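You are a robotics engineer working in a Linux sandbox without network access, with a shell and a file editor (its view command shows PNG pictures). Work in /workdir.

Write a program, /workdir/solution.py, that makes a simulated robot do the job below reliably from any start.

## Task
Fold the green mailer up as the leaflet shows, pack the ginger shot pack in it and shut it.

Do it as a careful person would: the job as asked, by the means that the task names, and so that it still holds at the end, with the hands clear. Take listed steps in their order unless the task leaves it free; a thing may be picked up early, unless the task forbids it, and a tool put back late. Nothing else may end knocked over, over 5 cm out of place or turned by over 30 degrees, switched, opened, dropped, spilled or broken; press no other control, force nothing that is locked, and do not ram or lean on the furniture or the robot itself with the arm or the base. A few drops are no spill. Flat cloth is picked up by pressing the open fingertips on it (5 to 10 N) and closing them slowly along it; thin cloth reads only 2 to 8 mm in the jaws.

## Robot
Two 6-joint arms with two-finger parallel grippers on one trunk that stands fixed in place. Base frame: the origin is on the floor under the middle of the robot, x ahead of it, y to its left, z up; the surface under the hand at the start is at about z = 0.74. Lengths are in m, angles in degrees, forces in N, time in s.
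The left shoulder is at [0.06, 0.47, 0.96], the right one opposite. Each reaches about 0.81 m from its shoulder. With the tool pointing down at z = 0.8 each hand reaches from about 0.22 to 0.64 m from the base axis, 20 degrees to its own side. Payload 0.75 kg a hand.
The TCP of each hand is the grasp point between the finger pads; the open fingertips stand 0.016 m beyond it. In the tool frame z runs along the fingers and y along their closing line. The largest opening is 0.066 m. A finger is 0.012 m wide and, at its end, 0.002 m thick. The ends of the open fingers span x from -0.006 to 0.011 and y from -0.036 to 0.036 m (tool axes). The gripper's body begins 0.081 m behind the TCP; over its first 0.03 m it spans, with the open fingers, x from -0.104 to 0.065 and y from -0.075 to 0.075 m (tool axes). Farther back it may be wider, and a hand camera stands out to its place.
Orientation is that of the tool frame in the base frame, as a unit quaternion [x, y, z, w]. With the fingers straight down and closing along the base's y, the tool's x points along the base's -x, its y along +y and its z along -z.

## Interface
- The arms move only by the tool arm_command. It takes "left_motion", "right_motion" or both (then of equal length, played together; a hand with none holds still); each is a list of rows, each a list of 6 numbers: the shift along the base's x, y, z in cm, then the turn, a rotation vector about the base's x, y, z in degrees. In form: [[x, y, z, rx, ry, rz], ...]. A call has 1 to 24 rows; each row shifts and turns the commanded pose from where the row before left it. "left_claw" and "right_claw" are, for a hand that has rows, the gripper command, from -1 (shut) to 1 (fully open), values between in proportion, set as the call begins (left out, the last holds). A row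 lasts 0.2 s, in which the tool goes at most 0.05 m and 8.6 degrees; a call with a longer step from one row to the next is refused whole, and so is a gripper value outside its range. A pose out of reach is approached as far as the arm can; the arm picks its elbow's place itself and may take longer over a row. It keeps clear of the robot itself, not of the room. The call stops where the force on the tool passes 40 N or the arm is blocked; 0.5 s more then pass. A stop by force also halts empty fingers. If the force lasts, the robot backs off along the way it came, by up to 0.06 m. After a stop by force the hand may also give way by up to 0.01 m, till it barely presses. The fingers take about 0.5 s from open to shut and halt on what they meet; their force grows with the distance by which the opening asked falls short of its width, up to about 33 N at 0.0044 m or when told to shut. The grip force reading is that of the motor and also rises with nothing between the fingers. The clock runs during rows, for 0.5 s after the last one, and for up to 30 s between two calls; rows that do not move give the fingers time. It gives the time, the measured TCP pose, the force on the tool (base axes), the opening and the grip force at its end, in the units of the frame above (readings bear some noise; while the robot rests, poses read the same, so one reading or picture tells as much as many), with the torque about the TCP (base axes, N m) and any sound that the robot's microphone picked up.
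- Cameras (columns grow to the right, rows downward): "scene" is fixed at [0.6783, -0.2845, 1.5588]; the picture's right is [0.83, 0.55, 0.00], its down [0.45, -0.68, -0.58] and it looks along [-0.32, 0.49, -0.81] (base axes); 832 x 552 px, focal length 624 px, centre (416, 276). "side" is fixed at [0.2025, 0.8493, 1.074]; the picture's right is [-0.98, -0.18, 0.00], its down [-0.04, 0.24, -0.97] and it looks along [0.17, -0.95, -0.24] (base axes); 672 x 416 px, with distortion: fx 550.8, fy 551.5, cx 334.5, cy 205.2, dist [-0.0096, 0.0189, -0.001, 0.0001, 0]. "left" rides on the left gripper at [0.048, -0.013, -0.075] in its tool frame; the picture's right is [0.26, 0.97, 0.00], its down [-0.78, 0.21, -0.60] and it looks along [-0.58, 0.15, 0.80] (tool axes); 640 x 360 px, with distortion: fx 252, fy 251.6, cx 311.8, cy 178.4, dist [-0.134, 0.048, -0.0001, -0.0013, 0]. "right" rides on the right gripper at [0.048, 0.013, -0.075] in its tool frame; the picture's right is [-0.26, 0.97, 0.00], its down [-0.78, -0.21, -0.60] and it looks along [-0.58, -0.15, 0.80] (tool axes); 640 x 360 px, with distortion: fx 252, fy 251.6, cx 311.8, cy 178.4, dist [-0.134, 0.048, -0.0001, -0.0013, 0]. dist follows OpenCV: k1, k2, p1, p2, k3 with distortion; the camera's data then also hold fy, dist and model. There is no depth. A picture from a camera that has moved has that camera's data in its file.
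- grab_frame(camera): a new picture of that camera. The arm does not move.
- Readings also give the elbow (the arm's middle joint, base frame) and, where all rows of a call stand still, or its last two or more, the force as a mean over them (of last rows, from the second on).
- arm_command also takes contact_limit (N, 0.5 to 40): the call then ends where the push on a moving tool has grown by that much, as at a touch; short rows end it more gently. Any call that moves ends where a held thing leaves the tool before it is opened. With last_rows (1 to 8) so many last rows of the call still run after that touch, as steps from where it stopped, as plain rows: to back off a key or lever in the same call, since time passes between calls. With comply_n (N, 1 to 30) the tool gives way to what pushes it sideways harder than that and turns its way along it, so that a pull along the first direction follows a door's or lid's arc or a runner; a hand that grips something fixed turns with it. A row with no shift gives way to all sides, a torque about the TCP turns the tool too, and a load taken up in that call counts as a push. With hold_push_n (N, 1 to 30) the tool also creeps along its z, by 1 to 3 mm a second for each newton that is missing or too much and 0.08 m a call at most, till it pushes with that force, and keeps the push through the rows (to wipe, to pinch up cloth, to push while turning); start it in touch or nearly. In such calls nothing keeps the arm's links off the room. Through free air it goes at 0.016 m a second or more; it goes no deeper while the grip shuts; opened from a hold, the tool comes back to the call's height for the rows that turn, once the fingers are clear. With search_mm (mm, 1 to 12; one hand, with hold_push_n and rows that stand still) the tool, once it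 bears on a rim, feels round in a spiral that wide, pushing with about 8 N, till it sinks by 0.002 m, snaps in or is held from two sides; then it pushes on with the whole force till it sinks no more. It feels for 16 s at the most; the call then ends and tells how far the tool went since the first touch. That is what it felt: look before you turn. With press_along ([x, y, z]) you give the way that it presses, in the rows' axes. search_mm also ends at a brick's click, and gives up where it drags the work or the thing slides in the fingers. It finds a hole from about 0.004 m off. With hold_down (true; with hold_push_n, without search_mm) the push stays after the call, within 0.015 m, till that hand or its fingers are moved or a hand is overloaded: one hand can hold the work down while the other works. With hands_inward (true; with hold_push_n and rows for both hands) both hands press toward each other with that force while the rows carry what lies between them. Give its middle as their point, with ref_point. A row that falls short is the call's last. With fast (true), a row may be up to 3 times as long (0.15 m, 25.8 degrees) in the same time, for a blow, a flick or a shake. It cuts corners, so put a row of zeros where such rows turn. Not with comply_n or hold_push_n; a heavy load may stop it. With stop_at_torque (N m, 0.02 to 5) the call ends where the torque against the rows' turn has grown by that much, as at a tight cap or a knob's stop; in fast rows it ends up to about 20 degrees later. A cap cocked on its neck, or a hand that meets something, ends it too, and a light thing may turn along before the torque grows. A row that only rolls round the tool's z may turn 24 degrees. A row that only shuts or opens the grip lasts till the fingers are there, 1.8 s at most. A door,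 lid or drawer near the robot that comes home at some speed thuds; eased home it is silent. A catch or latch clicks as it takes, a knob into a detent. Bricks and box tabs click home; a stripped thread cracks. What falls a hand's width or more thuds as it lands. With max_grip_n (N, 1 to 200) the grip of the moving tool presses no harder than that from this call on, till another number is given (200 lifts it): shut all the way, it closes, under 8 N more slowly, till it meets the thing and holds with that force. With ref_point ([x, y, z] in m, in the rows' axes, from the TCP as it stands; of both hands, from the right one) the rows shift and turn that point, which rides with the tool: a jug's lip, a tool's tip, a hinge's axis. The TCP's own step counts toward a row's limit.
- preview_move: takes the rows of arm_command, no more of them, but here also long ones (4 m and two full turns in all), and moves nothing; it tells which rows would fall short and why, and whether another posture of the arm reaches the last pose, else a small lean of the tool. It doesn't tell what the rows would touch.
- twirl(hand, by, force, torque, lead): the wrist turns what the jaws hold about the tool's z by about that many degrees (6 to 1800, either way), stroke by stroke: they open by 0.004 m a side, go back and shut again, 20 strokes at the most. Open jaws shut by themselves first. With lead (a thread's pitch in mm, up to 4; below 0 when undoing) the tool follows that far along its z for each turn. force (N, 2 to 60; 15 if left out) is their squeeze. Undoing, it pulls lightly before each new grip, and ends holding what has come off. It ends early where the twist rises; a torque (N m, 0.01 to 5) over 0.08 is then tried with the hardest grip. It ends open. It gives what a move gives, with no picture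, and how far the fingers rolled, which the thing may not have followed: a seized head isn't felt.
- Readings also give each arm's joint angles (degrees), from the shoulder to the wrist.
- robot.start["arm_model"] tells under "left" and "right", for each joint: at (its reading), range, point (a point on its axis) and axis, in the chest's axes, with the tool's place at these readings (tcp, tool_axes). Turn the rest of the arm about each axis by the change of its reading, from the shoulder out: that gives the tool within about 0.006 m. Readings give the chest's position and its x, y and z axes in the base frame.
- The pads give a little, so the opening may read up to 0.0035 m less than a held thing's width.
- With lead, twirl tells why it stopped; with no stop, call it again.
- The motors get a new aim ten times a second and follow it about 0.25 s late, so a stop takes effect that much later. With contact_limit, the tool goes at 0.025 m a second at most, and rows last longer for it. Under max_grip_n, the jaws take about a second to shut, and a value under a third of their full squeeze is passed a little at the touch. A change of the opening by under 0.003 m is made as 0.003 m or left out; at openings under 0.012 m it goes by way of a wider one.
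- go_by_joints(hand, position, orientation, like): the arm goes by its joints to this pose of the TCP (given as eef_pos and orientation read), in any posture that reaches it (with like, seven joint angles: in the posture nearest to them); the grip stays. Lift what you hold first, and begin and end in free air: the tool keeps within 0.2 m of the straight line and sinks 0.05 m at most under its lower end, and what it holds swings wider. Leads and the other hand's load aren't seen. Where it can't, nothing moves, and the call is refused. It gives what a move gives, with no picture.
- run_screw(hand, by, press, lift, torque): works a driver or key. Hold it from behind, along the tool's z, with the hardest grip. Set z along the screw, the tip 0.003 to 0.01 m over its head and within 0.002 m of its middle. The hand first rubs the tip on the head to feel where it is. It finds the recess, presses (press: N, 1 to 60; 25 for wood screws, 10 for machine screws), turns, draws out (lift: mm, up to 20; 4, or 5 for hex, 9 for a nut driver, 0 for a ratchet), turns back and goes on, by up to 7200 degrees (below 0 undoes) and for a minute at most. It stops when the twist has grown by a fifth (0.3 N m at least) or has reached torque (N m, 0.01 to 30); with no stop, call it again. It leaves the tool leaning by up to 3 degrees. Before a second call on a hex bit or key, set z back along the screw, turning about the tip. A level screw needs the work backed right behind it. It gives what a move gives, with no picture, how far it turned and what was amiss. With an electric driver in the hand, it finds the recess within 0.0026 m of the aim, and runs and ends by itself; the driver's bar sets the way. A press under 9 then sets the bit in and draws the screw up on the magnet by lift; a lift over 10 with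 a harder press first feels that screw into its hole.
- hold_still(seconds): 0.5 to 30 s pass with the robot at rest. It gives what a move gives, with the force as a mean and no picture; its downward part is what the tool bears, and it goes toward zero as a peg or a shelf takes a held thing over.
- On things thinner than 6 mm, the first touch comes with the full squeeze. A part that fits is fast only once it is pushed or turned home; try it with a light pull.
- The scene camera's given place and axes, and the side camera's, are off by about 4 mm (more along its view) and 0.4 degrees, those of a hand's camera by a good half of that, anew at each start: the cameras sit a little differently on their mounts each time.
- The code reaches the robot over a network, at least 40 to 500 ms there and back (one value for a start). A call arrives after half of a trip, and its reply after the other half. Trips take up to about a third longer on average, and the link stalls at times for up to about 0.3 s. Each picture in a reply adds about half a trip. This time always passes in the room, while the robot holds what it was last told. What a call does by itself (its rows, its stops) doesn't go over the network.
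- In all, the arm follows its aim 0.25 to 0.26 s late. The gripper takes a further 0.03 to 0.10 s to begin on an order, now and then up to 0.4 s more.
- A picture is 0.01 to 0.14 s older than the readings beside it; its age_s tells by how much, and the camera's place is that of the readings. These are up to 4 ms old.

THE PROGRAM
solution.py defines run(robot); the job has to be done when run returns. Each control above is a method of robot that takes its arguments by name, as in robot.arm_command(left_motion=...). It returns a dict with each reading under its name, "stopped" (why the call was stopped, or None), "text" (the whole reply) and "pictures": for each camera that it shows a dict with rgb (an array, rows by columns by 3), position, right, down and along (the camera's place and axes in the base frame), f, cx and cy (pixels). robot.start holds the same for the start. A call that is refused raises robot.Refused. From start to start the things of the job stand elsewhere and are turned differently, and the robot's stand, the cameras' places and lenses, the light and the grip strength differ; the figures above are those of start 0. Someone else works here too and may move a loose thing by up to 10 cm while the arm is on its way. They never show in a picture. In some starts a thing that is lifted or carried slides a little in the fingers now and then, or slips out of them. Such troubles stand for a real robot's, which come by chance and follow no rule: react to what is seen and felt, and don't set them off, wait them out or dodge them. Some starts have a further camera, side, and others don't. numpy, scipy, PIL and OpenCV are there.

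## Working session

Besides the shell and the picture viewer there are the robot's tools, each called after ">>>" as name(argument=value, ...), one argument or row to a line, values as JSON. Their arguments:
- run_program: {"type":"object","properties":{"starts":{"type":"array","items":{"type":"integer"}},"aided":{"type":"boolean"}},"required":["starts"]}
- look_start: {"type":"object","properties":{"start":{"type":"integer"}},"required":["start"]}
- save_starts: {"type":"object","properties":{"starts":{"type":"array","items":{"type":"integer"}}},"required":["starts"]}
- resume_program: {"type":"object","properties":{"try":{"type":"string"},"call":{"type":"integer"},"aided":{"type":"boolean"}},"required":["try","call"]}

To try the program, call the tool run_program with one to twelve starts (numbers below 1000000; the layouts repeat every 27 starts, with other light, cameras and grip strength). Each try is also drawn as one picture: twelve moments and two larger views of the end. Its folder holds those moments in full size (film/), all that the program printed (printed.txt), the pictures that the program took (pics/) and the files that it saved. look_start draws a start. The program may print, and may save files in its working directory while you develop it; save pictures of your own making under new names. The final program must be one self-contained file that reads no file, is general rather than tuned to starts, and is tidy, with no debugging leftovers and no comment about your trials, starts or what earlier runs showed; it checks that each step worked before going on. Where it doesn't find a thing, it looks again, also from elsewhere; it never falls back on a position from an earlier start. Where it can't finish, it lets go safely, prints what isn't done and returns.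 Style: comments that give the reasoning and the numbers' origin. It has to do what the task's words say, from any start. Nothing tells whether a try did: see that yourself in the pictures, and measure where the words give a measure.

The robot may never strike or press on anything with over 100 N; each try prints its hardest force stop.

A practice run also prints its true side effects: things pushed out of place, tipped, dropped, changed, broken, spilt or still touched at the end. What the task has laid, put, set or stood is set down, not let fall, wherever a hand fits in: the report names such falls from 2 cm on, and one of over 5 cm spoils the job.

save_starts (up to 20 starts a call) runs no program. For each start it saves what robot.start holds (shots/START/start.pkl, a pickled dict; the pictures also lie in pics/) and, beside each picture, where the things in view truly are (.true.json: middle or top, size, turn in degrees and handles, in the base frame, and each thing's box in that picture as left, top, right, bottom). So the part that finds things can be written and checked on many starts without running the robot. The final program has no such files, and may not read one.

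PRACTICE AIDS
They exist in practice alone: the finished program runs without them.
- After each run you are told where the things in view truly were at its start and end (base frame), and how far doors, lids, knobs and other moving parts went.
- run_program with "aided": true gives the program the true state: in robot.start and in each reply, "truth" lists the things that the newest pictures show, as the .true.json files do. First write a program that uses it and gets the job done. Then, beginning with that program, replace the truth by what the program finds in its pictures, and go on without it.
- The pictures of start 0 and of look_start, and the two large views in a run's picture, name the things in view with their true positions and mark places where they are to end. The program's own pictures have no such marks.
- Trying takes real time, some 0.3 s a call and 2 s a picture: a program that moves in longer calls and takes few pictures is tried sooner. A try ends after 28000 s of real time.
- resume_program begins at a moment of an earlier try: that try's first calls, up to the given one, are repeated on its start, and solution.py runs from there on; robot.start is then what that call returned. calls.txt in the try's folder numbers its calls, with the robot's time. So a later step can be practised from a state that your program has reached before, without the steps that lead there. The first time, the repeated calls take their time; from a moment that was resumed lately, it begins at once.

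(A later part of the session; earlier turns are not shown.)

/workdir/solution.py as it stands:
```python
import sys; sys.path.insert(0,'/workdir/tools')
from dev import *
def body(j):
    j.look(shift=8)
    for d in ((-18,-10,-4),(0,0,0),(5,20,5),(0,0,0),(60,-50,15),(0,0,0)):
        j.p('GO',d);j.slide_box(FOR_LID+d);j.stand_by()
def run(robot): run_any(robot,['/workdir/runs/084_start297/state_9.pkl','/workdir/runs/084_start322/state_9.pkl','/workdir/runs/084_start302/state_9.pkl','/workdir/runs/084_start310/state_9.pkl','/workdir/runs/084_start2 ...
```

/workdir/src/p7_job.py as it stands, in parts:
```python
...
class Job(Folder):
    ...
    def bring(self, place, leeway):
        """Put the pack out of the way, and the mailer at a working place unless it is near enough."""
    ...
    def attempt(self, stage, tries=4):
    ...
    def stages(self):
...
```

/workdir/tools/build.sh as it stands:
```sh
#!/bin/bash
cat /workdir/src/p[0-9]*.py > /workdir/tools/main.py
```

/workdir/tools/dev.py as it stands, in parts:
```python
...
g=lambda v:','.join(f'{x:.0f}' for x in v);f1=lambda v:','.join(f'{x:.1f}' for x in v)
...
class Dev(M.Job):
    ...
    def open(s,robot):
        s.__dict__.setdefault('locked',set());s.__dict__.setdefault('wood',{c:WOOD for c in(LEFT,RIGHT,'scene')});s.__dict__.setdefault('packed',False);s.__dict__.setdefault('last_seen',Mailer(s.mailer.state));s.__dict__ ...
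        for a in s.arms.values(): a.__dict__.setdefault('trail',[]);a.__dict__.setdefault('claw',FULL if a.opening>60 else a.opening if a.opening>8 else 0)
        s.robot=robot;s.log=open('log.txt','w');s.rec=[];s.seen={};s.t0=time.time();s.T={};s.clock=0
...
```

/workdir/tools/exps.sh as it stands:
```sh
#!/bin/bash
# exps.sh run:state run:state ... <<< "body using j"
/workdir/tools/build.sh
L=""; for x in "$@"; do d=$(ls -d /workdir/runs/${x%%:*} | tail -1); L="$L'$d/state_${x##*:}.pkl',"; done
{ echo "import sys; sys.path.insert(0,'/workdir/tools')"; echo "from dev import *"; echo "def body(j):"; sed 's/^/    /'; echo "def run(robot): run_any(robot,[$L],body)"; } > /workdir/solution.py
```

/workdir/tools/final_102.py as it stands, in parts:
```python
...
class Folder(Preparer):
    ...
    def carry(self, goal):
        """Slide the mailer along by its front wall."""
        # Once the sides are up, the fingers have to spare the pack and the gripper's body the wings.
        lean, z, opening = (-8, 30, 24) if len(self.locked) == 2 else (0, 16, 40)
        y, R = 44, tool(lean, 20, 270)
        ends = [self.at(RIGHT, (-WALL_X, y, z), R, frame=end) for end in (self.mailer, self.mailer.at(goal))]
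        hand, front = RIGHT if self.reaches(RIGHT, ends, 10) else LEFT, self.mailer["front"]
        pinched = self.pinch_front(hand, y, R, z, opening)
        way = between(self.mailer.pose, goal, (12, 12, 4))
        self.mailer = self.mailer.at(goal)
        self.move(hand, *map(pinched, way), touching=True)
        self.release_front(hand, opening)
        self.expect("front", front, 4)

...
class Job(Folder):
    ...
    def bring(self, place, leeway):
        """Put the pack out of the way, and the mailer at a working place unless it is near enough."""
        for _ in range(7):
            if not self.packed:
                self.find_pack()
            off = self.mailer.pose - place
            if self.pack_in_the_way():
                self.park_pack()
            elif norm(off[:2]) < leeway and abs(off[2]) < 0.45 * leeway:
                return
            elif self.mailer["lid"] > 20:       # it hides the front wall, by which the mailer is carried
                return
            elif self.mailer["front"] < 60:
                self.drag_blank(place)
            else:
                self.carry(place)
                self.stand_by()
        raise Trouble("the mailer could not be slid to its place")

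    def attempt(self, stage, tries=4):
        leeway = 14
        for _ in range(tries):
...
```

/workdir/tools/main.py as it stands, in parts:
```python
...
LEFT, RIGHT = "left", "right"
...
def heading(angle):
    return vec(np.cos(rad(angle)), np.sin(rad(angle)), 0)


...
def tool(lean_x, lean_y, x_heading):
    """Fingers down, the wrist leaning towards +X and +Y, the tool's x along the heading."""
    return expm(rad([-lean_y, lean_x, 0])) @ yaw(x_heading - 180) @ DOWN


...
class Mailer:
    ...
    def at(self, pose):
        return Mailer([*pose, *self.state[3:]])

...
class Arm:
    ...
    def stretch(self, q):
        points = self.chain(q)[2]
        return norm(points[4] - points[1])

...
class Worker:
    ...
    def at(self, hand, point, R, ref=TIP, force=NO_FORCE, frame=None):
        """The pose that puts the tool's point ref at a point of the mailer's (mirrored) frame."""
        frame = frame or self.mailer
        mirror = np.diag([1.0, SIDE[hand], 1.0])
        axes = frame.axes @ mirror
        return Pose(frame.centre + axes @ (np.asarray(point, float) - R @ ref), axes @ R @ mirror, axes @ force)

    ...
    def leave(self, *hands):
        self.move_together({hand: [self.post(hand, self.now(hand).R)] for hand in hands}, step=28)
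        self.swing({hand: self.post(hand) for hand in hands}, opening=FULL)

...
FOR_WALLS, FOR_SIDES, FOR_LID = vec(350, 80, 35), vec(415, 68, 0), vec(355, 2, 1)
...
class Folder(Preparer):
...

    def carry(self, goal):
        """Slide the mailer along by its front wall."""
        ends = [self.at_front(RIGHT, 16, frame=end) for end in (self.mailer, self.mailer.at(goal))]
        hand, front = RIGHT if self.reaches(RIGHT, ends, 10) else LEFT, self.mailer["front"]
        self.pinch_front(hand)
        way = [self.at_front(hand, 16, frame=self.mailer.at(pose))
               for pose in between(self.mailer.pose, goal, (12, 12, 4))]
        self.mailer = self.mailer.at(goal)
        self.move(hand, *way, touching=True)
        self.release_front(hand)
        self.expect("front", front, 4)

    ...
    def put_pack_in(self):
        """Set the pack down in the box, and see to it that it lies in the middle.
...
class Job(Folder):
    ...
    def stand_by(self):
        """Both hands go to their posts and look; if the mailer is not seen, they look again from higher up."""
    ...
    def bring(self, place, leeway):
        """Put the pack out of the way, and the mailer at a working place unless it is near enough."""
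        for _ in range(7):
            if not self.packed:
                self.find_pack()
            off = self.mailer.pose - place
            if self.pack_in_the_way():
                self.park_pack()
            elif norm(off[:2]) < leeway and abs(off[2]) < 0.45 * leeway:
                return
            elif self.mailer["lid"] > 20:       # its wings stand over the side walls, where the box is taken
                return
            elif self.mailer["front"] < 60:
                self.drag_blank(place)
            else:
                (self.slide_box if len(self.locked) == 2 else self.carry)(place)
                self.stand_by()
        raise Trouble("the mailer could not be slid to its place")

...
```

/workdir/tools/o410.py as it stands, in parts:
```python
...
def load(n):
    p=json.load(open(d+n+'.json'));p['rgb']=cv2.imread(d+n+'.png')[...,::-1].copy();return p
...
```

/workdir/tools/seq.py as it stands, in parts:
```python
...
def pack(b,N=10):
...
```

```bash
cd /workdir; d=$(ls -d runs/* | tail -1); echo $d; grep -v "^\. " $d/log.txt | sed 's/Rtop=90.83 Rinner=89.96//' | cut -c1-170 | head -80
```

```text
runs/111_start297
L 534  357,2,-0 err -0.8,-1.0,0.5 doubt 0.024 
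GO (-18, -10, -4)
  535 slide_box:1532 l(-10,205,134) e(1,-0,-1) w0/22 r(-8,206,135) e(1,1,-0) w0/23 | -1,-1,0 front=90 back=90 Lbe=89 Lfe=89 Louter=89 Ltop=89 Linner=90 Rbe=89 Rfe=89 Rout
L 539 slide_box:1534 358,0,0 err -1.4,0.2,0.3 doubt 0.007 
  542 drag:1241 l(-24,75,50) e(0,0,-2) w0/23 r(-31,91,54) e(2,0,1) w0/23 | -19,-8,-3 pack(4,-1,21,0,t0)
  543 slide_box:1541 l(-10,82,56) e(-2,-1,-2) w0/23 r(-8,84,57) e(-0,1,-1) w0/23 | -0,1,0
L 549 stand_by:2024 338,-7,-3 err -0.9,0.1,0.5 doubt 0.016 
GO (0, 0, 0)
L 554 slide_box:1534 338,-8,-3 err -1.2,0.4,0.2 doubt 0.007 Louter=92/89 Router=93/89 
  556 slide_box:1537 l(-11,84,50) e(-3,2,-2) w0/23 r(-9,82,53) e(-1,-1,-0) w0/20 | -1,-1,0 pack(3,-1,21,-0,t0)
  557 drag:1241 l(6,98,50) e(2,5,-3) w0/23 r(14,76,50) e(0,3,-3) w0/20 | 0,-3,2 pack(4,-1,21,-1,t0)
  558 slide_box:1541 l(-7,86,57) e(1,3,-1) w0/23 r(-5,84,58) e(2,1,0) w0/20 | -17,-12,-2
L 564 stand_by:2024 339,-10,-1 err -0.9,0.2,0.3 doubt 0.015 Louter=92/89 
GO (5, 20, 5)
  565 slide_box:1532 l(-15,203,135) e(-0,-1,-0) w0/22 r(-5,206,135) e(0,1,-0) w0/23 | -1,0,0
L 569 slide_box:1534 339,-11,-1 err -1.2,0.7,0.0 doubt 0.007 Louter=92/89 Router=93/89 
  572 drag:1241 l(3,119,49) e(1,5,-4) w0/23 r(22,51,54) e(-0,1,1) w0/23 | 21,31,6 pack(4,-0,21,-0,t0)
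  573 slide_box:1541 l(-7,86,56) e(1,3,-2) w0/23 r(-7,84,57) e(0,1,-0) w0/23 | 1,-2,-1
L 579 stand_by:2024 362,21,5 err -0.6,-1.2,0.0 doubt 0.029 Louter=92/89 
GO (0, 0, 0)
  580 slide_box:1532 l(11,205,134) e(2,-0,-1) w0/23 r(-29,203,135) e(0,0,-0) w0/21 | -1,-1,0
L 584 slide_box:1534 362,20,6 err -0.4,0.2,-0.1 doubt 0.010 Louter=92/89 Router=92/89 
  587 drag:1241 l(-14,66,51) e(-4,-0,-2) w0/23 r(-20,99,54) e(2,0,1) w0/21 | -8,-15,-3 pack(4,-1,21,-1,t0)
  588 slide_box:1541 l(-8,81,59) e(-1,-2,1) w0/23 r(-8,84,57) e(-0,1,-0) w0/21 | 0,2,2
L 594 stand_by:2024 356,5,3 err -1.1,-0.1,0.2 doubt 0.015 
GO (60, -50, 15)
  595 slide_box:1532 l(-1,204,135) e(-1,-1,0) w0/23 r(-20,205,134) e(-1,1,-1) w0/22 | -1,-0,0
L 599 slide_box:1534 356,4,3 err -0.9,0.5,-0.1 doubt 0.007 Louter=92/89 Router=92/89 
 in SIDE})
    ~~~~~~~~~^^^^^^^^^^^^^^^^^^^^^^^^^^^^^^^^^^^^^^^^^^^^^^^^^^^^^^^^^^^^^^^^^^^^^^^^^^^^^^^^^^^^^^^^^^^^^^^
  File "/workdir/tools/main.py", line 1241, in drag
    self.move_together({hand: list(map(pulling, path, path[1:])) for hand, path in paths.items()})
    ~~~~~~~~~~~~~~~~~~^^^^^^^^^^^^^^^^^^^^^^^^^^^^^^^^^^^^^^^^^^^^^^^^^^^^^^^^^^^^^^^^^^^^^^^^^^^^
  File "/workdir/tools/main.py", line 832, in move_together
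    q = arm.check(arm.solve(a.p + p * t, expm(r * t) @ a.R, joints[hand][-1][0]))
  File "/workdir/tools/main.py", line 321, in check
    raise OutOfReach(f"the {self.hand} arm would run into a joint's stop")
main.OutOfReach: the right arm would run into a joint's stop

== end call 601 clock 1043 real 110
```

```bash
cd /workdir; ls tools/src_102; cp tools/src_102/*.py src/; tools/build.sh; cmp tools/main.py tools/final_102.py && echo restored; python3 - <<'E'
import sys; sys.path.insert(0,'/workdir/tools'); from ed import *
sub(F,'''        # Once the sides are up, the fingers have to spare the pack and the gripper's body the wings.
        lean, z, opening = (-8, 30, 24) if len(self.locked) == 2 else (0, 16, 40)
        y, R = 44, tool(lean, 20, 270)
''','''        # Once the sides are up, the fingers have to spare the pack. The gripper leans only to spare a folded wing,
        # since the box tilts with it.
        z, opening = (30, 24) if len(self.locked) == 2 else (16, 40)
        y, R = 44, tool(-8 if self.wing_folded() else 0, 20, 270)
''')
sub(F,'''    def carry(self, goal):''','''    def wing_folded(self):
        return self.mailer["left wing"] > 20

    def carry(self, goal):''')
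sub(J,'''        """Put the pack out of the way, and the mailer at a working place unless it is near enough."""
''','''        """Put the pack out of the way, and the mailer at a working place unless it is near enough.

        A pack in the box slides a little when that is carried. It is then centred again, unless a folded
        wing keeps the hands from it; so from then on the box may lie farther off.
        """
        if self.wing_folded():
            leeway *= 1.6
''')
sub(J,'''                self.carry(place)
                self.stand_by()
''','''                self.carry(place)
                self.stand_by()
                if self.packed and not self.wing_folded():
                    self.put_pack_in()
                    self.stand_by()
''')
E
tools/build.sh; sed -n '/def check/,/def row/p' src/p2_arm.py; cat > /tmp/dry.py <<'E'
import sys,pickle;sys.path.insert(0,'/workdir/tools')
from dev import *
import dev
class Dry(M.Job):
    def look(s,*a,**k): pass
    def wait(s,t): pass
    def play(s,paths,opening=None,**k):
        for h,p in paths.items():
            a=s.arms[h];a.goal=a.q=p[-1][0];a.force=p[-1][1];s.worst=max(s.worst,max(a.stretch(q) for q,_ in p));a.opening=5
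for run in('297','322','302','310'):
    out=[]
    for d in [(0,0,0)]+[(*(heading(a)[:2]*22),t) for a in range(0,360,45) for t in(-10,10)]:
        j=pickle.load(open(f'/workdir/runs/084_start{run}/state_9.pkl','rb'));j.__class__=Dry;j.worst=0
        j.mailer=j.mailer.at(FOR_LID+d)
        try:
            for f in(j.fold_right_wing,j.shut_lid): j.leave(LEFT,RIGHT);f()
            out.append(f'{j.worst:.0f}')
        except Trouble as e: out.append(f'[{g(d)} {f.__name__} {str(e)[4:30]}]')
    print(run,*out)
E
python3 /tmp/dry.py
```

```text
p1_geometry.py
p2_arm.py
p3_vision.py
p4_worker.py
p5_setup.py
p6_folds.py
p7_job.py
restored
    def check(self, q):
        """The posture within the joints' ranges. 12 degrees of roll may be missing: that hardly shifts the tips."""
        inside = np.clip(q, self.limits[:, 0] + 0.04, self.limits[:, 1] - 0.04)
        if (np.abs(inside - q) > (0, 0, 0, 0, 0, rad(12))).any():
            raise OutOfReach(f"the {self.hand} arm would run into a joint's stop")
        return inside

    def stretch(self, q):
        points = self.chain(q)[2]
        return norm(points[4] - points[1])

    def posture(self, p, R):
        """The usual posture for a pose, whatever the arm's is now; the roll is put into its range."""
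        turn = np.arctan2(*(p - self.points[0])[1::-1]) - np.arctan2(*(self.p0 - self.points[0])[1::-1])
        q = self.q0 + np.r_[turn * self.axes[0, 2], np.zeros(5)]
        R0 = self.true(q)[1]
        lean = np.cross(R0[:, 2], R[:, 2])
        lean *= np.arctan2(norm(lean), R0[:, 2] @ R[:, 2]) / max(norm(lean), 1e-9)
        q = self.solve(p, expm(lean) @ R0, q)
        q[5] += logm(R @ self.true(q)[1].T) @ self.chain(q)[3][5]
        q = self.solve(p, R, q)
        q[5] = wrap(q[5], 2 * np.pi)
        return self.check(q)

    def read(self, reply):
        """Joint readings come in tenths of a degree, so the TCP's finer reading is merged in."""
        q = rad(np.array(reply[self.hand + "_joint angles"])[self.JOINTS])
        p, R, J = self.jacobian(q)
        weight = np.repeat([10, 1000], 3)
        error = np.r_[np.array(reply[self.hand + "_eef_pos"]) * 1000 - p,
                      logm(from_quaternion(reply[self.hand + "_orientation"]) @ R.T)] * weight
        J = J * weight[:, None]
        self.q = q + np.linalg.solve(J.T @ J + np.eye(6) * 1500 ** 2, J.T @ error)
        self.opening = reply[self.hand + "_width"] * 1000

    def gravity(self, q):
        """The weight's torque on each joint in N m, from rough masses."""
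        p, R, points, axes = self.chain(q)
        centres = np.array([points[0], *(points[1:5] + points[2:]) / 2, p + R @ vec(-10, 0, -110)])
        moment = (np.cumsum((self.MASSES[:, None] * centres)[::-1], 0)[::-1]
                  - np.cumsum(self.MASSES[::-1])[::-1, None] * points)
        return -0.0098 * (moment[:, 1] * axes[:, 0] - moment[:, 0] * axes[:, 1])

    def band(self, q, push=0):
        """How far each joint stays behind its command by friction."""
        return self.x[12:18] + self.GEAR_LOSS * np.abs(self.gravity(q) * 1000 / self.STIFFNESS - push)

    def restart(self):
        """Take the readings as the goal: at the start, and after the robot has stopped a call."""
        self.goal, self.force, self.command = self.q.copy(), np.zeros(3), self.fk(self.q)
        self.sense = np.zeros(6)
        _, R, J = self.jacobian(self.q)
        J[3:] = R.T @ J[3:]
        self.x[:6] = -J @ (self.x[6:12] * self.gravity(self.q) + self.x[18:])
        self.P[:6] = self.P[:, :6] = 0
        self.P[:6, :6] = J @ np.diag(self.band(self.q) ** 2) @ J.T + np.diag(np.repeat([3, 0.01], 3) ** 2)

    def give(self, q, force):
        """The joints are springs, so a force is asked for by aiming this far beyond a posture."""
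        return self.jacobian(q)[2][:3].T @ force / self.STIFFNESS

    def astray(self):
        """How far the hand is from its goal, or from where its push has taken it if that met nothing."""
        give = self.give(self.goal, self.force)
        return min(norm(self.true(self.q)[0] - self.true(self.goal + give * share)[0]) for share in (0, 0.5, 1, 1.5))

    def row(self, q, force):
297 572 597 [22,0,10 shut_lid right arm would run into a] 582 [16,16,10 shut_lid right arm would run into a] 567 575 562 559 570 548 586 564 600 578 605 582
322 568 592 [22,0,10 shut_lid right arm would run into a] 577 [16,16,10 shut_lid right arm would run into a] 563 574 558 558 566 544 581 560 595 573 599 578
302 570 595 [22,0,10 shut_lid right arm would run into a] 580 [16,16,10 shut_lid right arm would run into a] 565 574 561 558 569 547 584 562 598 576 603 580
310 573 597 575 582 573 568 563 563 547 571 549 587 565 601 579 605 583
```

```bash
cd /workdir; sed -i 's/\*22),t) for a in range(0,360,45) for t in(-10,10)/*17.5),t) for a in range(0,360,45) for t in(-7.9,7.9)/' /tmp/dry.py; python3 /tmp/dry.py; python3 - <<'E'
import sys; sys.path.insert(0,'/workdir/tools'); from ed import *
sub(J,'''wing keeps the hands from it; so from then on the box may lie farther off.''','''wing keeps the hands from it; so from then on the box may lie as far off as the arms still reach.''')
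sub(J,'leeway *= 1.6','leeway *= 1.25')
E
tools/exps.sh 084_start297:9 084_start322:9 084_start302:9 084_start310:9 <<'E'
j.look(shift=8)
for d in ((-18,-10,-4),(5,25,5),(30,-15,0)):
    j.p('GO',d);j.carry(FOR_LID+d);j.stand_by();j.bring(FOR_LID,14)
for st in j.stages()[9:]: j.attempt(st)
E
```

```text
297 572 592 574 579 572 568 564 564 551 570 553 583 565 594 577 598 580
322 568 587 569 575 571 563 563 560 549 566 549 578 561 589 572 593 575
302 570 590 572 578 571 566 563 563 550 569 552 581 564 593 575 596 578
310 573 592 575 580 563 569 552 565 548 572 554 584 567 595 578 598 581
```

>>> resume_program(
  try="084_start297",
  call=531,
  aided=true,
)

```text
start 297: the program ran to its end; ended at 1294 s after 225 calls; force stops 0; side effects: none; picture: runs/112_start297/film.png
truly, at the start (base frame, m): green mailer middle [0.283, 0.094, 0.741], turned -70.0 degrees; ginger shot pack middle [0.393, -0.127, 0.758], turned 5.0 degrees; green mailer inside top [0.287, 0.096, 0.743], turned -70.0 degrees; green mailer back wall middle [0.355, 0.121, 0.741], turned to -0.0 degrees (shut 90.0, open 0.0); green mailer left back ear middle [0.316, 0.221, 0.741], turned to 0.0 degrees (shut 90.0, open 0.0); green mailer left outer wall middle [0.244, 0.2, 0.741], turned to -0.0 degrees (shut 90.0, open 0.0); green mailer right front ear middle [0.25, -0.032, 0.741], turned to -0.0 degrees (shut 90.0, open 0.0); green mailer right wall top middle [0.332, -0.037, 0.741], turned to 0.0 degrees (shut 90.0, open 0.0); green mailer lid middle [0.425, 0.147, 0.741], turned to -0.0 degrees (shut 90.0, open 0.0); green mailer right inner wall middle [0.341, -0.062, 0.741], turned to 0.0 degrees (shut 90.0, open 0.0); green mailer right outer wall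 middle [0.322, -0.011, 0.741], turned to 0.0 degrees (shut 90.0, open 0.0); green mailer left wall top middle [0.234, 0.226, 0.741], turned to 0.0 degrees (shut 90.0, open 0.0); green mailer left lid wing middle [0.393, 0.236, 0.741], turned to 0.0 degrees (shut 90.0, open 0.0); green mailer front wall middle [0.211, 0.068, 0.741], turned to 0.0 degrees (shut 90.0, open 0.0); green mailer left inner wall middle [0.225, 0.251, 0.741], turned to 0.0 degrees (shut 90.0, open 0.0); green mailer left front ear middle [0.175, 0.169, 0.741], turned to -0.0 degrees (shut 90.0, open 0.0)
truly, at the end (base frame, m): green mailer middle [0.367, -0.001, 0.741], turned -96.0 degrees; ginger shot pack middle [0.377, -0.001, 0.761], turned 85.0 degrees; kale wad middle [0.381, -0.25, 0.764], turned -85.0 degrees; pineapple cube middle [0.31, -0.275, 0.764], turned -111.0 degrees; green mailer right wall top middle [0.358, -0.086, 0.79], turned to 82.8 degrees (shut 90.0, open 0.0); green mailer left wall top middle [0.377, 0.084, 0.79], turned to 88.7 degrees (shut 90.0, open 0.0); kale wad middle [0.377, -0.307, 0.764], turned -98.0 degrees; green mailer right outer wall middle [0.358, -0.089, 0.766], turned to 89.4 degrees (shut 90.0, open 0.0); green mailer left outer wall middle [0.377, 0.087, 0.766], turned to 89.4 degrees (shut 90.0, open 0.0); green mailer right inner wall middle [0.359, -0.082, 0.767], turned to 96.2 degrees (shut 90.0, open 0.0); green mailer left inner wall middle [0.376, 0.08, 0.766], turned to 90.4 degrees (shut 90.0, open 0.0); green mailer right lid wing middle [0.36, -0.074, 0.77], turned to 103.4 degrees (shut 90.0, open 0.0); green mailer left lid wing middle [0.375, 0.072, 0.77], turned to 101.9 degrees (shut 90.0, open 0.0); pineapple cube middle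 [0.305, -0.335, 0.764], turned -97.0 degrees; small chopping board middle [0.345, -0.335, 0.746], turned -90.0 degrees; kale wad middle [0.385, -0.365, 0.764], turned -110.0 degrees
truly, parts that move: green mailer back wall turns from 90 (shut) to 0 (open) degrees: -0 at the start, -0 to 91.6 on the way, 91.3 at the end; green mailer left back ear turns from 90 (shut) to 0 (open) degrees: 0 at the start, 0 to 89.4 on the way, 89.4 at the end; green mailer left outer wall turns from 90 (shut) to 0 (open) degrees: -0 at the start, -0 to 89.4 on the way, 89.4 at the end; green mailer right front ear turns from 90 (shut) to 0 (open) degrees: -0 at the start, -0 to 89.4 on the way, 89.4 at the end; green mailer right wall top turns from 90 (shut) to 0 (open) degrees: 0 at the start, 0 to 82.8 on the way, 82.8 at the end; green mailer lid turns from 90 (shut) to 0 (open) degrees: -0 at the start, -1.3 to 91.4 on the way, 91.3 at the end; green mailer right inner wall turns from 90 (shut) to 0 (open) degrees: 0 at the start, 0 to 96.3 on the way, 96.2 at the end; green mailer right outer wall turns from 90 (shut) to 0 (open) degrees: 0 at the start, 0 to 89.5 on the way, 89.4 at the end
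```

```bash
cd /workdir; d=$(ls -d runs/* | tail -1); echo $d; grep  "pack(\|GO\|SEEN\|TROUBLE\|STOP\|== \|Error\|lid=" $d/log.txt | sed 's/Rtop=90.83 Rinner=89.96//' | cut -c1-150 | head -60
```

```text
runs/112_start297
GO (-18, -10, -4)
  542 pinch_front:1495 r(-53,43,30) e(-1,-1,0) w2/29 | -1,-2,-0 pack(6,-0,21,0,t0)
  543 carry:1520 r(-51,44,30) e(1,0,-0) w2/29 | 1,-3,0 pack(6,-1,21,0,t0)
  560 carry:1520 r(-53,46,29) e(-1,2,-1) w2/29 | -1,-2,-1 pack(6,-0,21,1,t0)
SEEN 574 5.4,-0.7,0.4 true 5.6,-0.7,0.6
GO (5, 25, 5)
  587 pinch_front:1495 r(-54,44,30) e(-1,0,-0) w2/29 | -1,0,-0 pack(6,0,21,1,t0)
  588 carry:1520 r(-52,44,30) e(0,0,-0) w2/28 | 1,-1,-1 pack(7,0,21,0,t0)
  604 carry:1520 r(-53,43,30) e(-0,-1,0) w2/29 | -1,-0,1 pack(9,1,21,1,t0)
SEEN 618 8.0,-0.2,0.8 true 8.5,0.7,1.0
GO (30, -15, 0)
  632 carry:1520 r(-55,42,30) e(-3,-2,0) w2/29 | -3,2,0 pack(8,1,21,1,t0)
  647 pinch_front:1495 r(-54,44,29) e(-1,-0,-1) w2/30 | -1,-1,-0 pack(10,1,21,1,t0)
  648 carry:1520 r(-51,44,29) e(2,1,-1) w2/29 | 2,-2,-1 pack(10,1,21,1,t0)
SEEN 662 9.2,0.1,1.2 true 9.6,0.9,1.3
  676 hold_tuck:1861 r(57,-7,141) e(2,1,-1) w2/29 | 2,-1,1 pack(10,0,21,1,t0)
  715 squeeze_wing:1885 r(50,49,117) e(-4,-2,-1) w6/29 | -1,-2,-1 Rwing=172 pack(9,1,21,1,t1)
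  721 fold_right_wing:1923 l(46,-30,144) e(1,0,2) w33/1 | 2,-0,-1 tuck=108 pack(10,1,21,1,t0)
  743 shut_lid:1953 l(-19,-32,99) e(3,-1,9) w28/4 | -1,-2,-0 back=92 lid=45
  744 shut_lid:1953 l(-30,-31,65) e(1,-1,4) w29/4 | 3,-2,-1 lid=71 pack(10,1,21,1,t0)
  745 shut_lid:1954 l(-37,-30,68) e(0,0,2) w34/1 | 7,2,-4 lid=74 tuck=101 pack(9,1,21,0,t0)
  746 press_lid:1961 l(-42,-30,63) e(2,0,3) w42/1 | 5,2,-4 lid=78 pack(9,0,21,1,t0)
  747 press_lid:1961 l(-44,-29,53) e(1,1,1) w42/0 | 5,2,-4 lid=86 tuck=94
  748 press_lid:1961 l(-45,-28,45) e(0,2,-2) w42/0 | 5,2,-4 lid=91 tuck=88
L 756 stand_by:2008 370,6,-5 err -1.4,0.9,-0.3 doubt 0.041 lid=88/91 tuck=92/88 Louter=93/89 
== end call 756 clock 1294 real 541
```

```bash
cd /workdir; tools/build.sh; cp tools/main.py solution.py; cp tools/main.py tools/final_113.py; rm -rf tools/src_113; cp -r src tools/src_113; diff tools/final_102.py solution.py; awk 'length>120' solution.py | wc -l; python3 -m pyflakes solution.py 2>&1 | head
```

```text
1505a1506,1508
>     def wing_folded(self):
>         return self.mailer["left wing"] > 20
> 
1508,1510c1511,1514
<         # Once the sides are up, the fingers have to spare the pack and the gripper's body the wings.
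<         lean, z, opening = (-8, 30, 24) if len(self.locked) == 2 else (0, 16, 40)
<         y, R = 44, tool(lean, 20, 270)
---
>         # Once the sides are up, the fingers have to spare the pack. The gripper leans only to spare a folded wing,
>         # since the box tilts with it.
>         z, opening = (30, 24) if len(self.locked) == 2 else (16, 40)
>         y, R = 44, tool(-8 if self.wing_folded() else 0, 20, 270)
2011c2015,2021
<         """Put the pack out of the way, and the mailer at a working place unless it is near enough."""
---
>         """Put the pack out of the way, and the mailer at a working place unless it is near enough.
> 
>         A pack in the box slides a little when that is carried. It is then centred again, unless a folded
>         wing keeps the hands from it; so from then on the box may lie as far off as the arms still reach.
>         """
>         if self.wing_folded():
>             leeway *= 1.25
2026a2037,2039
>                 if self.packed and not self.wing_folded():
>                     self.put_pack_in()
>                     self.stand_by()
0
python3.13: No module named pyflakes
```

>>> run_program(
  starts=[466,467,468,469,470,471,472,473,474,475,476,483],
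)

```text
start 466: the program ran to its end; ended at 1199 s after 688 calls; force stops 0; side effects: none; picture: runs/113_start466/film.png
truly, at the start (base frame, m): green mailer middle [0.268, 0.012, 0.741], turned -127.0 degrees; ginger shot pack middle [0.409, -0.276, 0.758], turned 163.0 degrees; green mailer inside top [0.271, 0.009, 0.743], turned -127.0 degrees; green mailer right lid wing middle [0.332, -0.156, 0.741], turned to 0.0 degrees (shut 90.0, open 0.0); green mailer left outer wall middle [0.336, 0.101, 0.741], turned to -0.0 degrees (shut 90.0, open 0.0); green mailer left wall top middle [0.353, 0.123, 0.741], turned to 0.0 degrees (shut 90.0, open 0.0); kale wad middle [0.381, -0.4, 0.764], turned -85.0 degrees; green mailer left inner wall middle [0.369, 0.144, 0.741], turned to 0.0 degrees (shut 90.0, open 0.0); green mailer left back ear middle [0.393, 0.051, 0.741], turned to 0.0 degrees (shut 90.0, open 0.0); green mailer right back ear middle [0.262, -0.119, 0.741], turned to 0.0 degrees (shut 90.0, open 0.0); green mailer tuck flap middle [0.444, -0.124, 0.741], turned to 0.0 degrees (shut 90.0, open 0.0); green mailer left front ear middle [0.273, 0.143, 0.741], turned to -0.0 degrees (shut 90.0, open 0.0); green mailer lid middle [0.388, -0.081, 0.741], turned to -0.0 degrees (shut 90.0, open 0.0); pineapple cube middle [0.31, -0.425, 0.764], turned -111.0 degrees; green mailer back wall middle [0.328, -0.035, 0.741], turned to -0.0 degrees (shut 90.0, open 0.0); green mailer left lid wing middle [0.446, -0.007, 0.741], turned to 0.0 degrees (shut 90.0, open 0.0)
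truly, at the end (base frame, m): green mailer middle [0.362, 0.001, 0.741], turned -95.0 degrees; ginger shot pack middle [0.363, 0.002, 0.761], turned -94.0 degrees; green mailer inside top [0.365, 0.0, 0.743], turned -95.0 degrees; green mailer right wall top middle [0.355, -0.084, 0.789], turned to 93.2 degrees (shut 90.0, open 0.0); green mailer left wall top middle [0.368, 0.086, 0.789], turned to 90.9 degrees (shut 90.0, open 0.0); green mailer right outer wall middle [0.354, -0.088, 0.766], turned to 89.4 degrees (shut 90.0, open 0.0); green mailer left outer wall middle [0.369, 0.089, 0.766], turned to 89.4 degrees (shut 90.0, open 0.0); green mailer left front ear middle [0.338, 0.088, 0.764], turned to 89.4 degrees (shut 90.0, open 0.0); green mailer right inner wall middle [0.355, -0.081, 0.766], turned to 85.9 degrees (shut 90.0, open 0.0); green mailer right back ear middle [0.384, -0.087, 0.764], turned to 89.5 degrees (shut 90.0, open 0.0); green mailer right lid wing middle [0.356, -0.072, 0.77], turned to 103.4 degrees (shut 90.0, open 0.0); green mailer left inner wall middle [0.368, 0.082, 0.766], turned to 88.3 degrees (shut 90.0, open 0.0); green mailer left lid wing middle [0.367, 0.074, 0.77], turned to 101.4 degrees (shut 90.0, open 0.0); green mailer left back ear middle [0.398, 0.083, 0.764], turned to 89.4 degrees (shut 90.0, open 0.0); green mailer lid middle [0.362, 0.001, 0.787], turned to 91.4 degrees (shut 90.0, open 0.0); kale wad middle [0.381, -0.4, 0.764], turned -85.0 degrees
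truly, parts that move: green mailer right lid wing turns from 90 (shut) to 0 (open) degrees: 0 at the start, -0.1 to 172 on the way, 103.4 at the end; green mailer left outer wall turns from 90 (shut) to 0 (open) degrees: -0 at the start, -0 to 90.6 on the way, 89.4 at the end; green mailer left wall top turns from 90 (shut) to 0 (open) degrees: 0 at the start, 0 to 99.4 on the way, 90.9 at the end; green mailer left inner wall turns from 90 (shut) to 0 (open) degrees: 0 at the start, 0 to 100.2 on the way, 88.3 at the end; green mailer left back ear turns from 90 (shut) to 0 (open) degrees: 0 at the start, -27.8 to 148.1 on the way, 89.4 at the end; green mailer right back ear turns from 90 (shut) to 0 (open) degrees: 0 at the start, -27.8 to 150.1 on the way, 89.5 at the end; green mailer tuck flap turns from 90 (shut) to 0 (open) degrees: 0 at the start, 0 to 118.5 on the way, 88 at the end; green mailer left front ear turns from 90 (shut) to 0 (open) degrees: -0 at the start, -19 to 146.1 on the way, 89.4 at the end
The mailer is folded, packed and shut.

start 467: the program ran to its end; ended at 1117 s after 644 calls; force stops 0; side effects: none; picture: runs/113_start467/film.png
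truly, at the start (base frame, m): green mailer middle [0.281, 0.052, 0.741], turned -100.0 degrees; ginger shot pack middle [0.394, -0.21, 0.758], turned 71.0 degrees; green mailer inside top [0.285, 0.051, 0.743], turned -100.0 degrees; green mailer left back ear middle [0.374, 0.145, 0.741], turned to 0.0 degrees (shut 90.0, open 0.0); green mailer left wall top middle [0.305, 0.189, 0.741], turned to 0.0 degrees (shut 90.0, open 0.0); green mailer left outer wall middle [0.3, 0.162, 0.741], turned to -0.0 degrees (shut 90.0, open 0.0); green mailer left inner wall middle [0.309, 0.216, 0.741], turned to 0.0 degrees (shut 90.0, open 0.0); green mailer left lid wing middle [0.448, 0.119, 0.741], turned to 0.0 degrees (shut 90.0, open 0.0); green mailer right back ear middle [0.337, -0.067, 0.741], turned to 0.0 degrees (shut 90.0, open 0.0); green mailer back wall middle [0.357, 0.039, 0.741], turned to -0.0 degrees (shut 90.0, open 0.0); green mailer right inner wall middle [0.253, -0.113, 0.741], turned to 0.0 degrees (shut 90.0, open 0.0); green mailer right wall top middle [0.258, -0.086, 0.741], turned to 0.0 degrees (shut 90.0, open 0.0); green mailer right outer wall middle [0.262, -0.059, 0.741], turned to 0.0 degrees (shut 90.0, open 0.0); green mailer left front ear middle [0.225, 0.17, 0.741], turned to -0.0 degrees (shut 90.0, open 0.0); green mailer lid middle [0.431, 0.026, 0.741], turned to -0.0 degrees (shut 90.0, open 0.0); green mailer right lid wing middle [0.416, -0.067, 0.741], turned to 0.0 degrees (shut 90.0, open 0.0)
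truly, at the end (base frame, m): green mailer middle [0.356, 0.01, 0.741], turned -97.0 degrees; ginger shot pack middle [0.358, 0.009, 0.761], turned 84.0 degrees; green mailer inside top [0.36, 0.009, 0.743], turned -97.0 degrees; green mailer left wall top middle [0.367, 0.094, 0.79], turned to 81.0 degrees (shut 90.0, open 0.0); green mailer right wall top middle [0.345, -0.075, 0.789], turned to 90.9 degrees (shut 90.0, open 0.0); green mailer left front ear middle [0.337, 0.098, 0.764], turned to 89.4 degrees (shut 90.0, open 0.0); green mailer right outer wall middle [0.345, -0.078, 0.766], turned to 89.4 degrees (shut 90.0, open 0.0); green mailer left outer wall middle [0.367, 0.097, 0.766], turned to 89.5 degrees (shut 90.0, open 0.0); green mailer right back ear middle [0.374, -0.079, 0.763], turned to 89.5 degrees (shut 90.0, open 0.0); green mailer left inner wall middle [0.367, 0.09, 0.767], turned to 98.0 degrees (shut 90.0, open 0.0); green mailer right inner wall middle [0.346, -0.071, 0.766], turned to 88.2 degrees (shut 90.0, open 0.0); green mailer left lid wing middle [0.365, 0.083, 0.77], turned to 101.4 degrees (shut 90.0, open 0.0); green mailer right lid wing middle [0.347, -0.063, 0.77], turned to 103.3 degrees (shut 90.0, open 0.0); green mailer right front ear middle [0.315, -0.071, 0.764], turned to 89.4 degrees (shut 90.0, open 0.0); green mailer left back ear middle [0.396, 0.09, 0.763], turned to 89.5 degrees (shut 90.0, open 0.0); kale wad middle [0.381, -0.35, 0.764], turned -85.0 degrees
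truly, parts that move: green mailer left back ear turns from 90 (shut) to 0 (open) degrees: 0 at the start, -9.6 to 147.7 on the way, 89.5 at the end; green mailer left wall top turns from 90 (shut) to 0 (open) degrees: 0 at the start, 0 to 99.3 on the way, 81 at the end; green mailer left outer wall turns from 90 (shut) to 0 (open) degrees: -0 at the start, -0 to 90.6 on the way, 89.5 at the end; green mailer left inner wall turns from 90 (shut) to 0 (open) degrees: 0 at the start, 0 to 107.8 on the way, 98 at the end; green mailer left lid wing turns from 90 (shut) to 0 (open) degrees: 0 at the start, 0 to 172 on the way, 101.4 at the end; green mailer right back ear turns from 90 (shut) to 0 (open) degrees: 0 at the start, -9.6 to 148.2 on the way, 89.5 at the end; green mailer back wall turns from 90 (shut) to 0 (open) degrees: -0 at the start, -0 to 140.6 on the way, 91.5 at the end; green mailer right inner wall turns from 90 (shut) to 0 (open) degrees: 0 at the start, 0 to 105.5 on the way, 88.2 at the end
The mailer is folded, packed and shut.

start 468: the program ran to its end; ended at 1181 s after 685 calls; force stops 0; side effects: none; picture: runs/113_start468/film.png
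truly, at the start (base frame, m): green mailer middle [0.314, 0.214, 0.741], turned -84.0 degrees; ginger shot pack middle [0.448, -0.11, 0.758], turned -9.0 degrees; green mailer inside top [0.318, 0.215, 0.743], turned -84.0 degrees; green mailer right inner wall middle [0.332, 0.049, 0.741], turned to 0.0 degrees (shut 90.0, open 0.0); green mailer right wall top middle [0.329, 0.075, 0.741], turned to 0.0 degrees (shut 90.0, open 0.0); green mailer right outer wall middle [0.326, 0.102, 0.741], turned to -0.0 degrees (shut 90.0, open 0.0); green mailer right back ear middle [0.4, 0.115, 0.741], turned to 0.0 degrees (shut 90.0, open 0.0); green mailer left back ear middle [0.377, 0.329, 0.741], turned to 0.0 degrees (shut 90.0, open 0.0); green mailer right front ear middle [0.25, 0.099, 0.741], turned to -0.0 degrees (shut 90.0, open 0.0); green mailer left outer wall middle [0.302, 0.326, 0.741], turned to -0.0 degrees (shut 90.0, open 0.0); green mailer left wall top middle [0.299, 0.353, 0.741], turned to 0.0 degrees (shut 90.0, open 0.0); green mailer left lid wing middle [0.456, 0.324, 0.741], turned to 0.0 degrees (shut 90.0, open 0.0); green mailer left inner wall middle [0.296, 0.38, 0.741], turned to 0.0 degrees (shut 90.0, open 0.0); green mailer back wall middle [0.39, 0.223, 0.741], turned to -0.0 degrees (shut 90.0, open 0.0); green mailer right lid wing middle [0.476, 0.137, 0.741], turned to 0.0 degrees (shut 90.0, open 0.0); green mailer lid middle [0.464, 0.23, 0.741], turned to -0.0 degrees (shut 90.0, open 0.0)
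truly, at the end (base frame, m): green mailer middle [0.359, 0.006, 0.741], turned -99.0 degrees; ginger shot pack middle [0.359, 0.006, 0.761], turned 83.0 degrees; green mailer inside top [0.363, 0.006, 0.743], turned -99.0 degrees; kale wad middle [0.381, -0.25, 0.764], turned -85.0 degrees; pineapple cube middle [0.31, -0.275, 0.764], turned -111.0 degrees; green mailer right wall top middle [0.346, -0.078, 0.789], turned to 94.3 degrees (shut 90.0, open 0.0); green mailer left wall top middle [0.373, 0.09, 0.79], turned to 86.2 degrees (shut 90.0, open 0.0); kale wad middle [0.377, -0.307, 0.764], turned -98.0 degrees; green mailer right outer wall middle [0.345, -0.081, 0.766], turned to 89.4 degrees (shut 90.0, open 0.0); green mailer left front ear middle [0.343, 0.095, 0.764], turned to 89.4 degrees (shut 90.0, open 0.0); green mailer right back ear middle [0.375, -0.082, 0.764], turned to 89.5 degrees (shut 90.0, open 0.0); green mailer right inner wall middle [0.346, -0.074, 0.765], turned to 84.9 degrees (shut 90.0, open 0.0); green mailer left outer wall middle [0.373, 0.094, 0.766], turned to 89.4 degrees (shut 90.0, open 0.0); green mailer right lid wing middle [0.347, -0.066, 0.77], turned to 102.9 degrees (shut 90.0, open 0.0); green mailer right front ear middle [0.316, -0.073, 0.764], turned to 89.4 degrees (shut 90.0, open 0.0); green mailer left inner wall middle [0.372, 0.087, 0.766], turned to 92.9 degrees (shut 90.0, open 0.0)
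truly, parts that move: green mailer right inner wall turns from 90 (shut) to 0 (open) degrees: 0 at the start, 0 to 101 on the way, 84.9 at the end; green mailer right wall top turns from 90 (shut) to 0 (open) degrees: 0 at the start, -0.2 to 98 on the way, 94.3 at the end; green mailer right outer wall turns from 90 (shut) to 0 (open) degrees: -0 at the start, -0 to 90.6 on the way, 89.4 at the end; green mailer right back ear turns from 90 (shut) to 0 (open) degrees: 0 at the start, -14.9 to 147.5 on the way, 89.5 at the end; green mailer left back ear turns from 90 (shut) to 0 (open) degrees: 0 at the start, -14.9 to 145.2 on the way, 89.5 at the end; green mailer right front ear turns from 90 (shut) to 0 (open) degrees: -0 at the start, -8.1 to 148.4 on the way, 89.4 at the end; green mailer left outer wall turns from 90 (shut) to 0 (open) degrees: -0 at the start, -0 to 90.6 on the way, 89.4 at the end; green mailer left wall top turns from 90 (shut) to 0 (open) degrees: 0 at the start, 0 to 99 on the way, 86.2 at the end
The mailer is folded, packed and shut.

start 469: the program ran to its end; ended at 1339 s after 663 calls; force stops 0; side effects: none; picture: runs/113_start469/film.png
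truly, at the start (base frame, m): green mailer middle [0.326, 0.103, 0.741], turned -68.0 degrees; ginger shot pack middle [0.427, -0.116, 0.758], turned 15.0 degrees; green mailer inside top [0.33, 0.104, 0.743], turned -68.0 degrees; green mailer right inner wall middle [0.387, -0.052, 0.741], turned to 0.0 degrees (shut 90.0, open 0.0); green mailer right wall top middle [0.378, -0.028, 0.741], turned to 0.0 degrees (shut 90.0, open 0.0); green mailer right front ear middle [0.296, -0.025, 0.741], turned to -0.0 degrees (shut 90.0, open 0.0); green mailer right outer wall middle [0.368, -0.002, 0.741], turned to 0.0 degrees (shut 90.0, open 0.0); green mailer left back ear middle [0.357, 0.23, 0.741], turned to 0.0 degrees (shut 90.0, open 0.0); green mailer left outer wall middle [0.285, 0.207, 0.741], turned to -0.0 degrees (shut 90.0, open 0.0); green mailer right back ear middle [0.436, 0.03, 0.741], turned to 0.0 degrees (shut 90.0, open 0.0); green mailer left wall top middle [0.275, 0.233, 0.741], turned to 0.0 degrees (shut 90.0, open 0.0); green mailer left inner wall middle [0.265, 0.258, 0.741], turned to 0.0 degrees (shut 90.0, open 0.0); green mailer left lid wing middle [0.434, 0.246, 0.741], turned to 0.0 degrees (shut 90.0, open 0.0); green mailer back wall middle [0.398, 0.131, 0.741], turned to -0.0 degrees (shut 90.0, open 0.0); green mailer front wall middle [0.255, 0.075, 0.741], turned to 0.0 degrees (shut 90.0, open 0.0); green mailer lid middle [0.467, 0.158, 0.741], turned to -0.0 degrees (shut 90.0, open 0.0)
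truly, at the end (base frame, m): green mailer middle [0.357, 0.003, 0.741], turned -95.0 degrees; ginger shot pack middle [0.358, 0.002, 0.761], turned 87.0 degrees; green mailer inside top [0.361, 0.003, 0.743], turned -95.0 degrees; green mailer left wall top middle [0.364, 0.088, 0.789], turned to 90.8 degrees (shut 90.0, open 0.0); green mailer right wall top middle [0.35, -0.082, 0.789], turned to 94.0 degrees (shut 90.0, open 0.0); kale wad middle [0.381, -0.3, 0.764], turned -85.0 degrees; green mailer left outer wall middle [0.365, 0.091, 0.766], turned to 89.4 degrees (shut 90.0, open 0.0); green mailer left front ear middle [0.334, 0.09, 0.764], turned to 89.4 degrees (shut 90.0, open 0.0); green mailer right outer wall middle [0.35, -0.085, 0.766], turned to 89.4 degrees (shut 90.0, open 0.0); green mailer left inner wall middle [0.364, 0.084, 0.766], turned to 88.4 degrees (shut 90.0, open 0.0); pineapple cube middle [0.31, -0.325, 0.764], turned -111.0 degrees; green mailer right back ear middle [0.379, -0.084, 0.763], turned to 89.5 degrees (shut 90.0, open 0.0); green mailer right inner wall middle [0.35, -0.078, 0.765], turned to 85.1 degrees (shut 90.0, open 0.0); green mailer left lid wing middle [0.363, 0.076, 0.77], turned to 102.1 degrees (shut 90.0, open 0.0); green mailer right front ear middle [0.32, -0.079, 0.764], turned to 89.4 degrees (shut 90.0, open 0.0); green mailer right lid wing middle [0.351, -0.07, 0.77], turned to 103.2 degrees (shut 90.0, open 0.0)
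truly, parts that move: green mailer right inner wall turns from 90 (shut) to 0 (open) degrees: 0 at the start, 0 to 98.7 on the way, 85.1 at the end; green mailer right wall top turns from 90 (shut) to 0 (open) degrees: 0 at the start, -0.2 to 99 on the way, 94 at the end; green mailer right front ear turns from 90 (shut) to 0 (open) degrees: -0 at the start, -10 to 148.5 on the way, 89.4 at the end; green mailer right outer wall turns from 90 (shut) to 0 (open) degrees: 0 at the start, 0 to 90.5 on the way, 89.4 at the end; green mailer left back ear turns from 90 (shut) to 0 (open) degrees: 0 at the start, -20.2 to 149.6 on the way, 89.5 at the end; green mailer left outer wall turns from 90 (shut) to 0 (open) degrees: -0 at the start, -0.6 to 90.6 on the way, 89.4 at the end; green mailer right back ear turns from 90 (shut) to 0 (open) degrees: 0 at the start, -20.2 to 150.2 on the way, 89.5 at the end; green mailer left wall top turns from 90 (shut) to 0 (open) degrees: 0 at the start, 0 to 99.9 on the way, 90.8 at the end
The mailer is folded, packed and shut.

start 470: the program ran to its end; ended at 1138 s after 627 calls; force stops 0; side effects: none; picture: runs/113_start470/film.png
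truly, at the start (base frame, m): green mailer middle [0.383, 0.127, 0.741], turned -67.0 degrees; ginger shot pack middle [0.661, -0.173, 0.758], turned 0.0 degrees; green mailer inside top [0.387, 0.128, 0.743], turned -67.0 degrees; small mixer base middle [0.375, -0.675, 0.758], turned -90.0 degrees; green mailer left outer wall middle [0.339, 0.23, 0.741], turned to -0.0 degrees (shut 90.0, open 0.0); green mailer left wall top middle [0.328, 0.255, 0.741], turned to 0.0 degrees (shut 90.0, open 0.0); drying rest middle [0.415, -0.79, 0.747], turned -90.0 degrees; green mailer left inner wall middle [0.317, 0.28, 0.741], turned to 0.0 degrees (shut 90.0, open 0.0); green mailer left back ear middle [0.41, 0.255, 0.741], turned to 0.0 degrees (shut 90.0, open 0.0); green mailer left front ear middle [0.272, 0.196, 0.741], turned to -0.0 degrees (shut 90.0, open 0.0); green mailer back wall middle [0.454, 0.157, 0.741], turned to -0.0 degrees (shut 90.0, open 0.0); green mailer front wall middle [0.313, 0.097, 0.741], turned to 0.0 degrees (shut 90.0, open 0.0); green mailer left lid wing middle [0.486, 0.274, 0.741], turned to 0.0 degrees (shut 90.0, open 0.0); travel blender motor middle [0.535, -0.54, 0.791], turned -90.0 degrees; green mailer lid middle [0.522, 0.187, 0.741], turned to -0.0 degrees (shut 90.0, open 0.0); green mailer right outer wall middle [0.428, 0.023, 0.741], turned to 0.0 degrees (shut 90.0, open 0.0)
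truly, at the end (base frame, m): green mailer middle [0.35, 0.001, 0.741], turned -94.0 degrees; ginger shot pack middle [0.355, 0.001, 0.761], turned 85.0 degrees; green mailer inside top [0.354, 0.001, 0.743], turned -94.0 degrees; green mailer right wall top middle [0.344, -0.084, 0.789], turned to 92.0 degrees (shut 90.0, open 0.0); green mailer left wall top middle [0.356, 0.086, 0.789], turned to 91.6 degrees (shut 90.0, open 0.0); pineapple cube middle [0.41, -0.275, 0.764], turned -111.0 degrees; green mailer right outer wall middle [0.343, -0.087, 0.766], turned to 89.4 degrees (shut 90.0, open 0.0); green mailer left outer wall middle [0.356, 0.089, 0.766], turned to 89.4 degrees (shut 90.0, open 0.0); green mailer left front ear middle [0.326, 0.088, 0.764], turned to 89.4 degrees (shut 90.0, open 0.0); green mailer right inner wall middle [0.344, -0.08, 0.766], turned to 87.2 degrees (shut 90.0, open 0.0); green mailer right back ear middle [0.373, -0.086, 0.764], turned to 89.5 degrees (shut 90.0, open 0.0); green mailer left inner wall middle [0.355, 0.082, 0.766], turned to 87.5 degrees (shut 90.0, open 0.0); green mailer right front ear middle [0.313, -0.082, 0.764], turned to 89.4 degrees (shut 90.0, open 0.0); green mailer right lid wing middle [0.344, -0.072, 0.77], turned to 103.3 degrees (shut 90.0, open 0.0); green mailer left lid wing middle [0.355, 0.074, 0.77], turned to 101.9 degrees (shut 90.0, open 0.0); green mailer left back ear middle [0.385, 0.084, 0.764], turned to 89.5 degrees (shut 90.0, open 0.0)
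truly, parts that move: green mailer left outer wall turns from 90 (shut) to 0 (open) degrees: -0 at the start, -0 to 90.6 on the way, 89.4 at the end; green mailer left wall top turns from 90 (shut) to 0 (open) degrees: 0 at the start, 0 to 99.9 on the way, 91.6 at the end; green mailer left inner wall turns from 90 (shut) to 0 (open) degrees: 0 at the start, 0 to 108.6 on the way, 87.5 at the end; green mailer left back ear turns from 90 (shut) to 0 (open) degrees: 0 at the start, -24.1 to 146.7 on the way, 89.5 at the end; green mailer left front ear turns from 90 (shut) to 0 (open) degrees: -0 at the start, -8.2 to 140.4 on the way, 89.4 at the end; green mailer back wall turns from 90 (shut) to 0 (open) degrees: -0 at the start, -0 to 146.5 on the way, 91.4 at the end; green mailer front wall turns from 90 (shut) to 0 (open) degrees: 0 at the start, 0 to 138.4 on the way, 89.1 at the end; green mailer left lid wing turns from 90 (shut) to 0 (open) degrees: 0 at the start, 0 to 172 on the way, 101.9 at the end
The mailer is folded, packed and shut.

start 471: the program ran to its end; ended at 1253 s after 694 calls; force stops 0; side effects: none; picture: runs/113_start471/film.png
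truly, at the start (base frame, m): green mailer middle [0.324, 0.113, 0.741], turned -63.0 degrees; ginger shot pack middle [0.34, -0.195, 0.758], turned 172.0 degrees; green mailer inside top [0.328, 0.115, 0.743], turned -63.0 degrees; green mailer right front ear middle [0.307, -0.017, 0.741], turned to -0.0 degrees (shut 90.0, open 0.0); green mailer right inner wall middle [0.401, -0.035, 0.741], turned to 0.0 degrees (shut 90.0, open 0.0); green mailer right wall top middle [0.389, -0.012, 0.741], turned to 0.0 degrees (shut 90.0, open 0.0); green mailer right outer wall middle [0.376, 0.013, 0.741], turned to -0.0 degrees (shut 90.0, open 0.0); green mailer left back ear middle [0.342, 0.243, 0.741], turned to 0.0 degrees (shut 90.0, open 0.0); green mailer right back ear middle [0.44, 0.052, 0.741], turned to 0.0 degrees (shut 90.0, open 0.0); green mailer back wall middle [0.392, 0.148, 0.741], turned to -0.0 degrees (shut 90.0, open 0.0); green mailer left lid wing middle [0.417, 0.266, 0.741], turned to 0.0 degrees (shut 90.0, open 0.0); green mailer front wall middle [0.257, 0.078, 0.741], turned to 0.0 degrees (shut 90.0, open 0.0); green mailer left outer wall middle [0.273, 0.213, 0.741], turned to -0.0 degrees (shut 90.0, open 0.0); green mailer left wall top middle [0.26, 0.237, 0.741], turned to 0.0 degrees (shut 90.0, open 0.0); green mailer lid middle [0.459, 0.182, 0.741], turned to -0.0 degrees (shut 90.0, open 0.0); green mailer left inner wall middle [0.248, 0.261, 0.741], turned to 0.0 degrees (shut 90.0, open 0.0)
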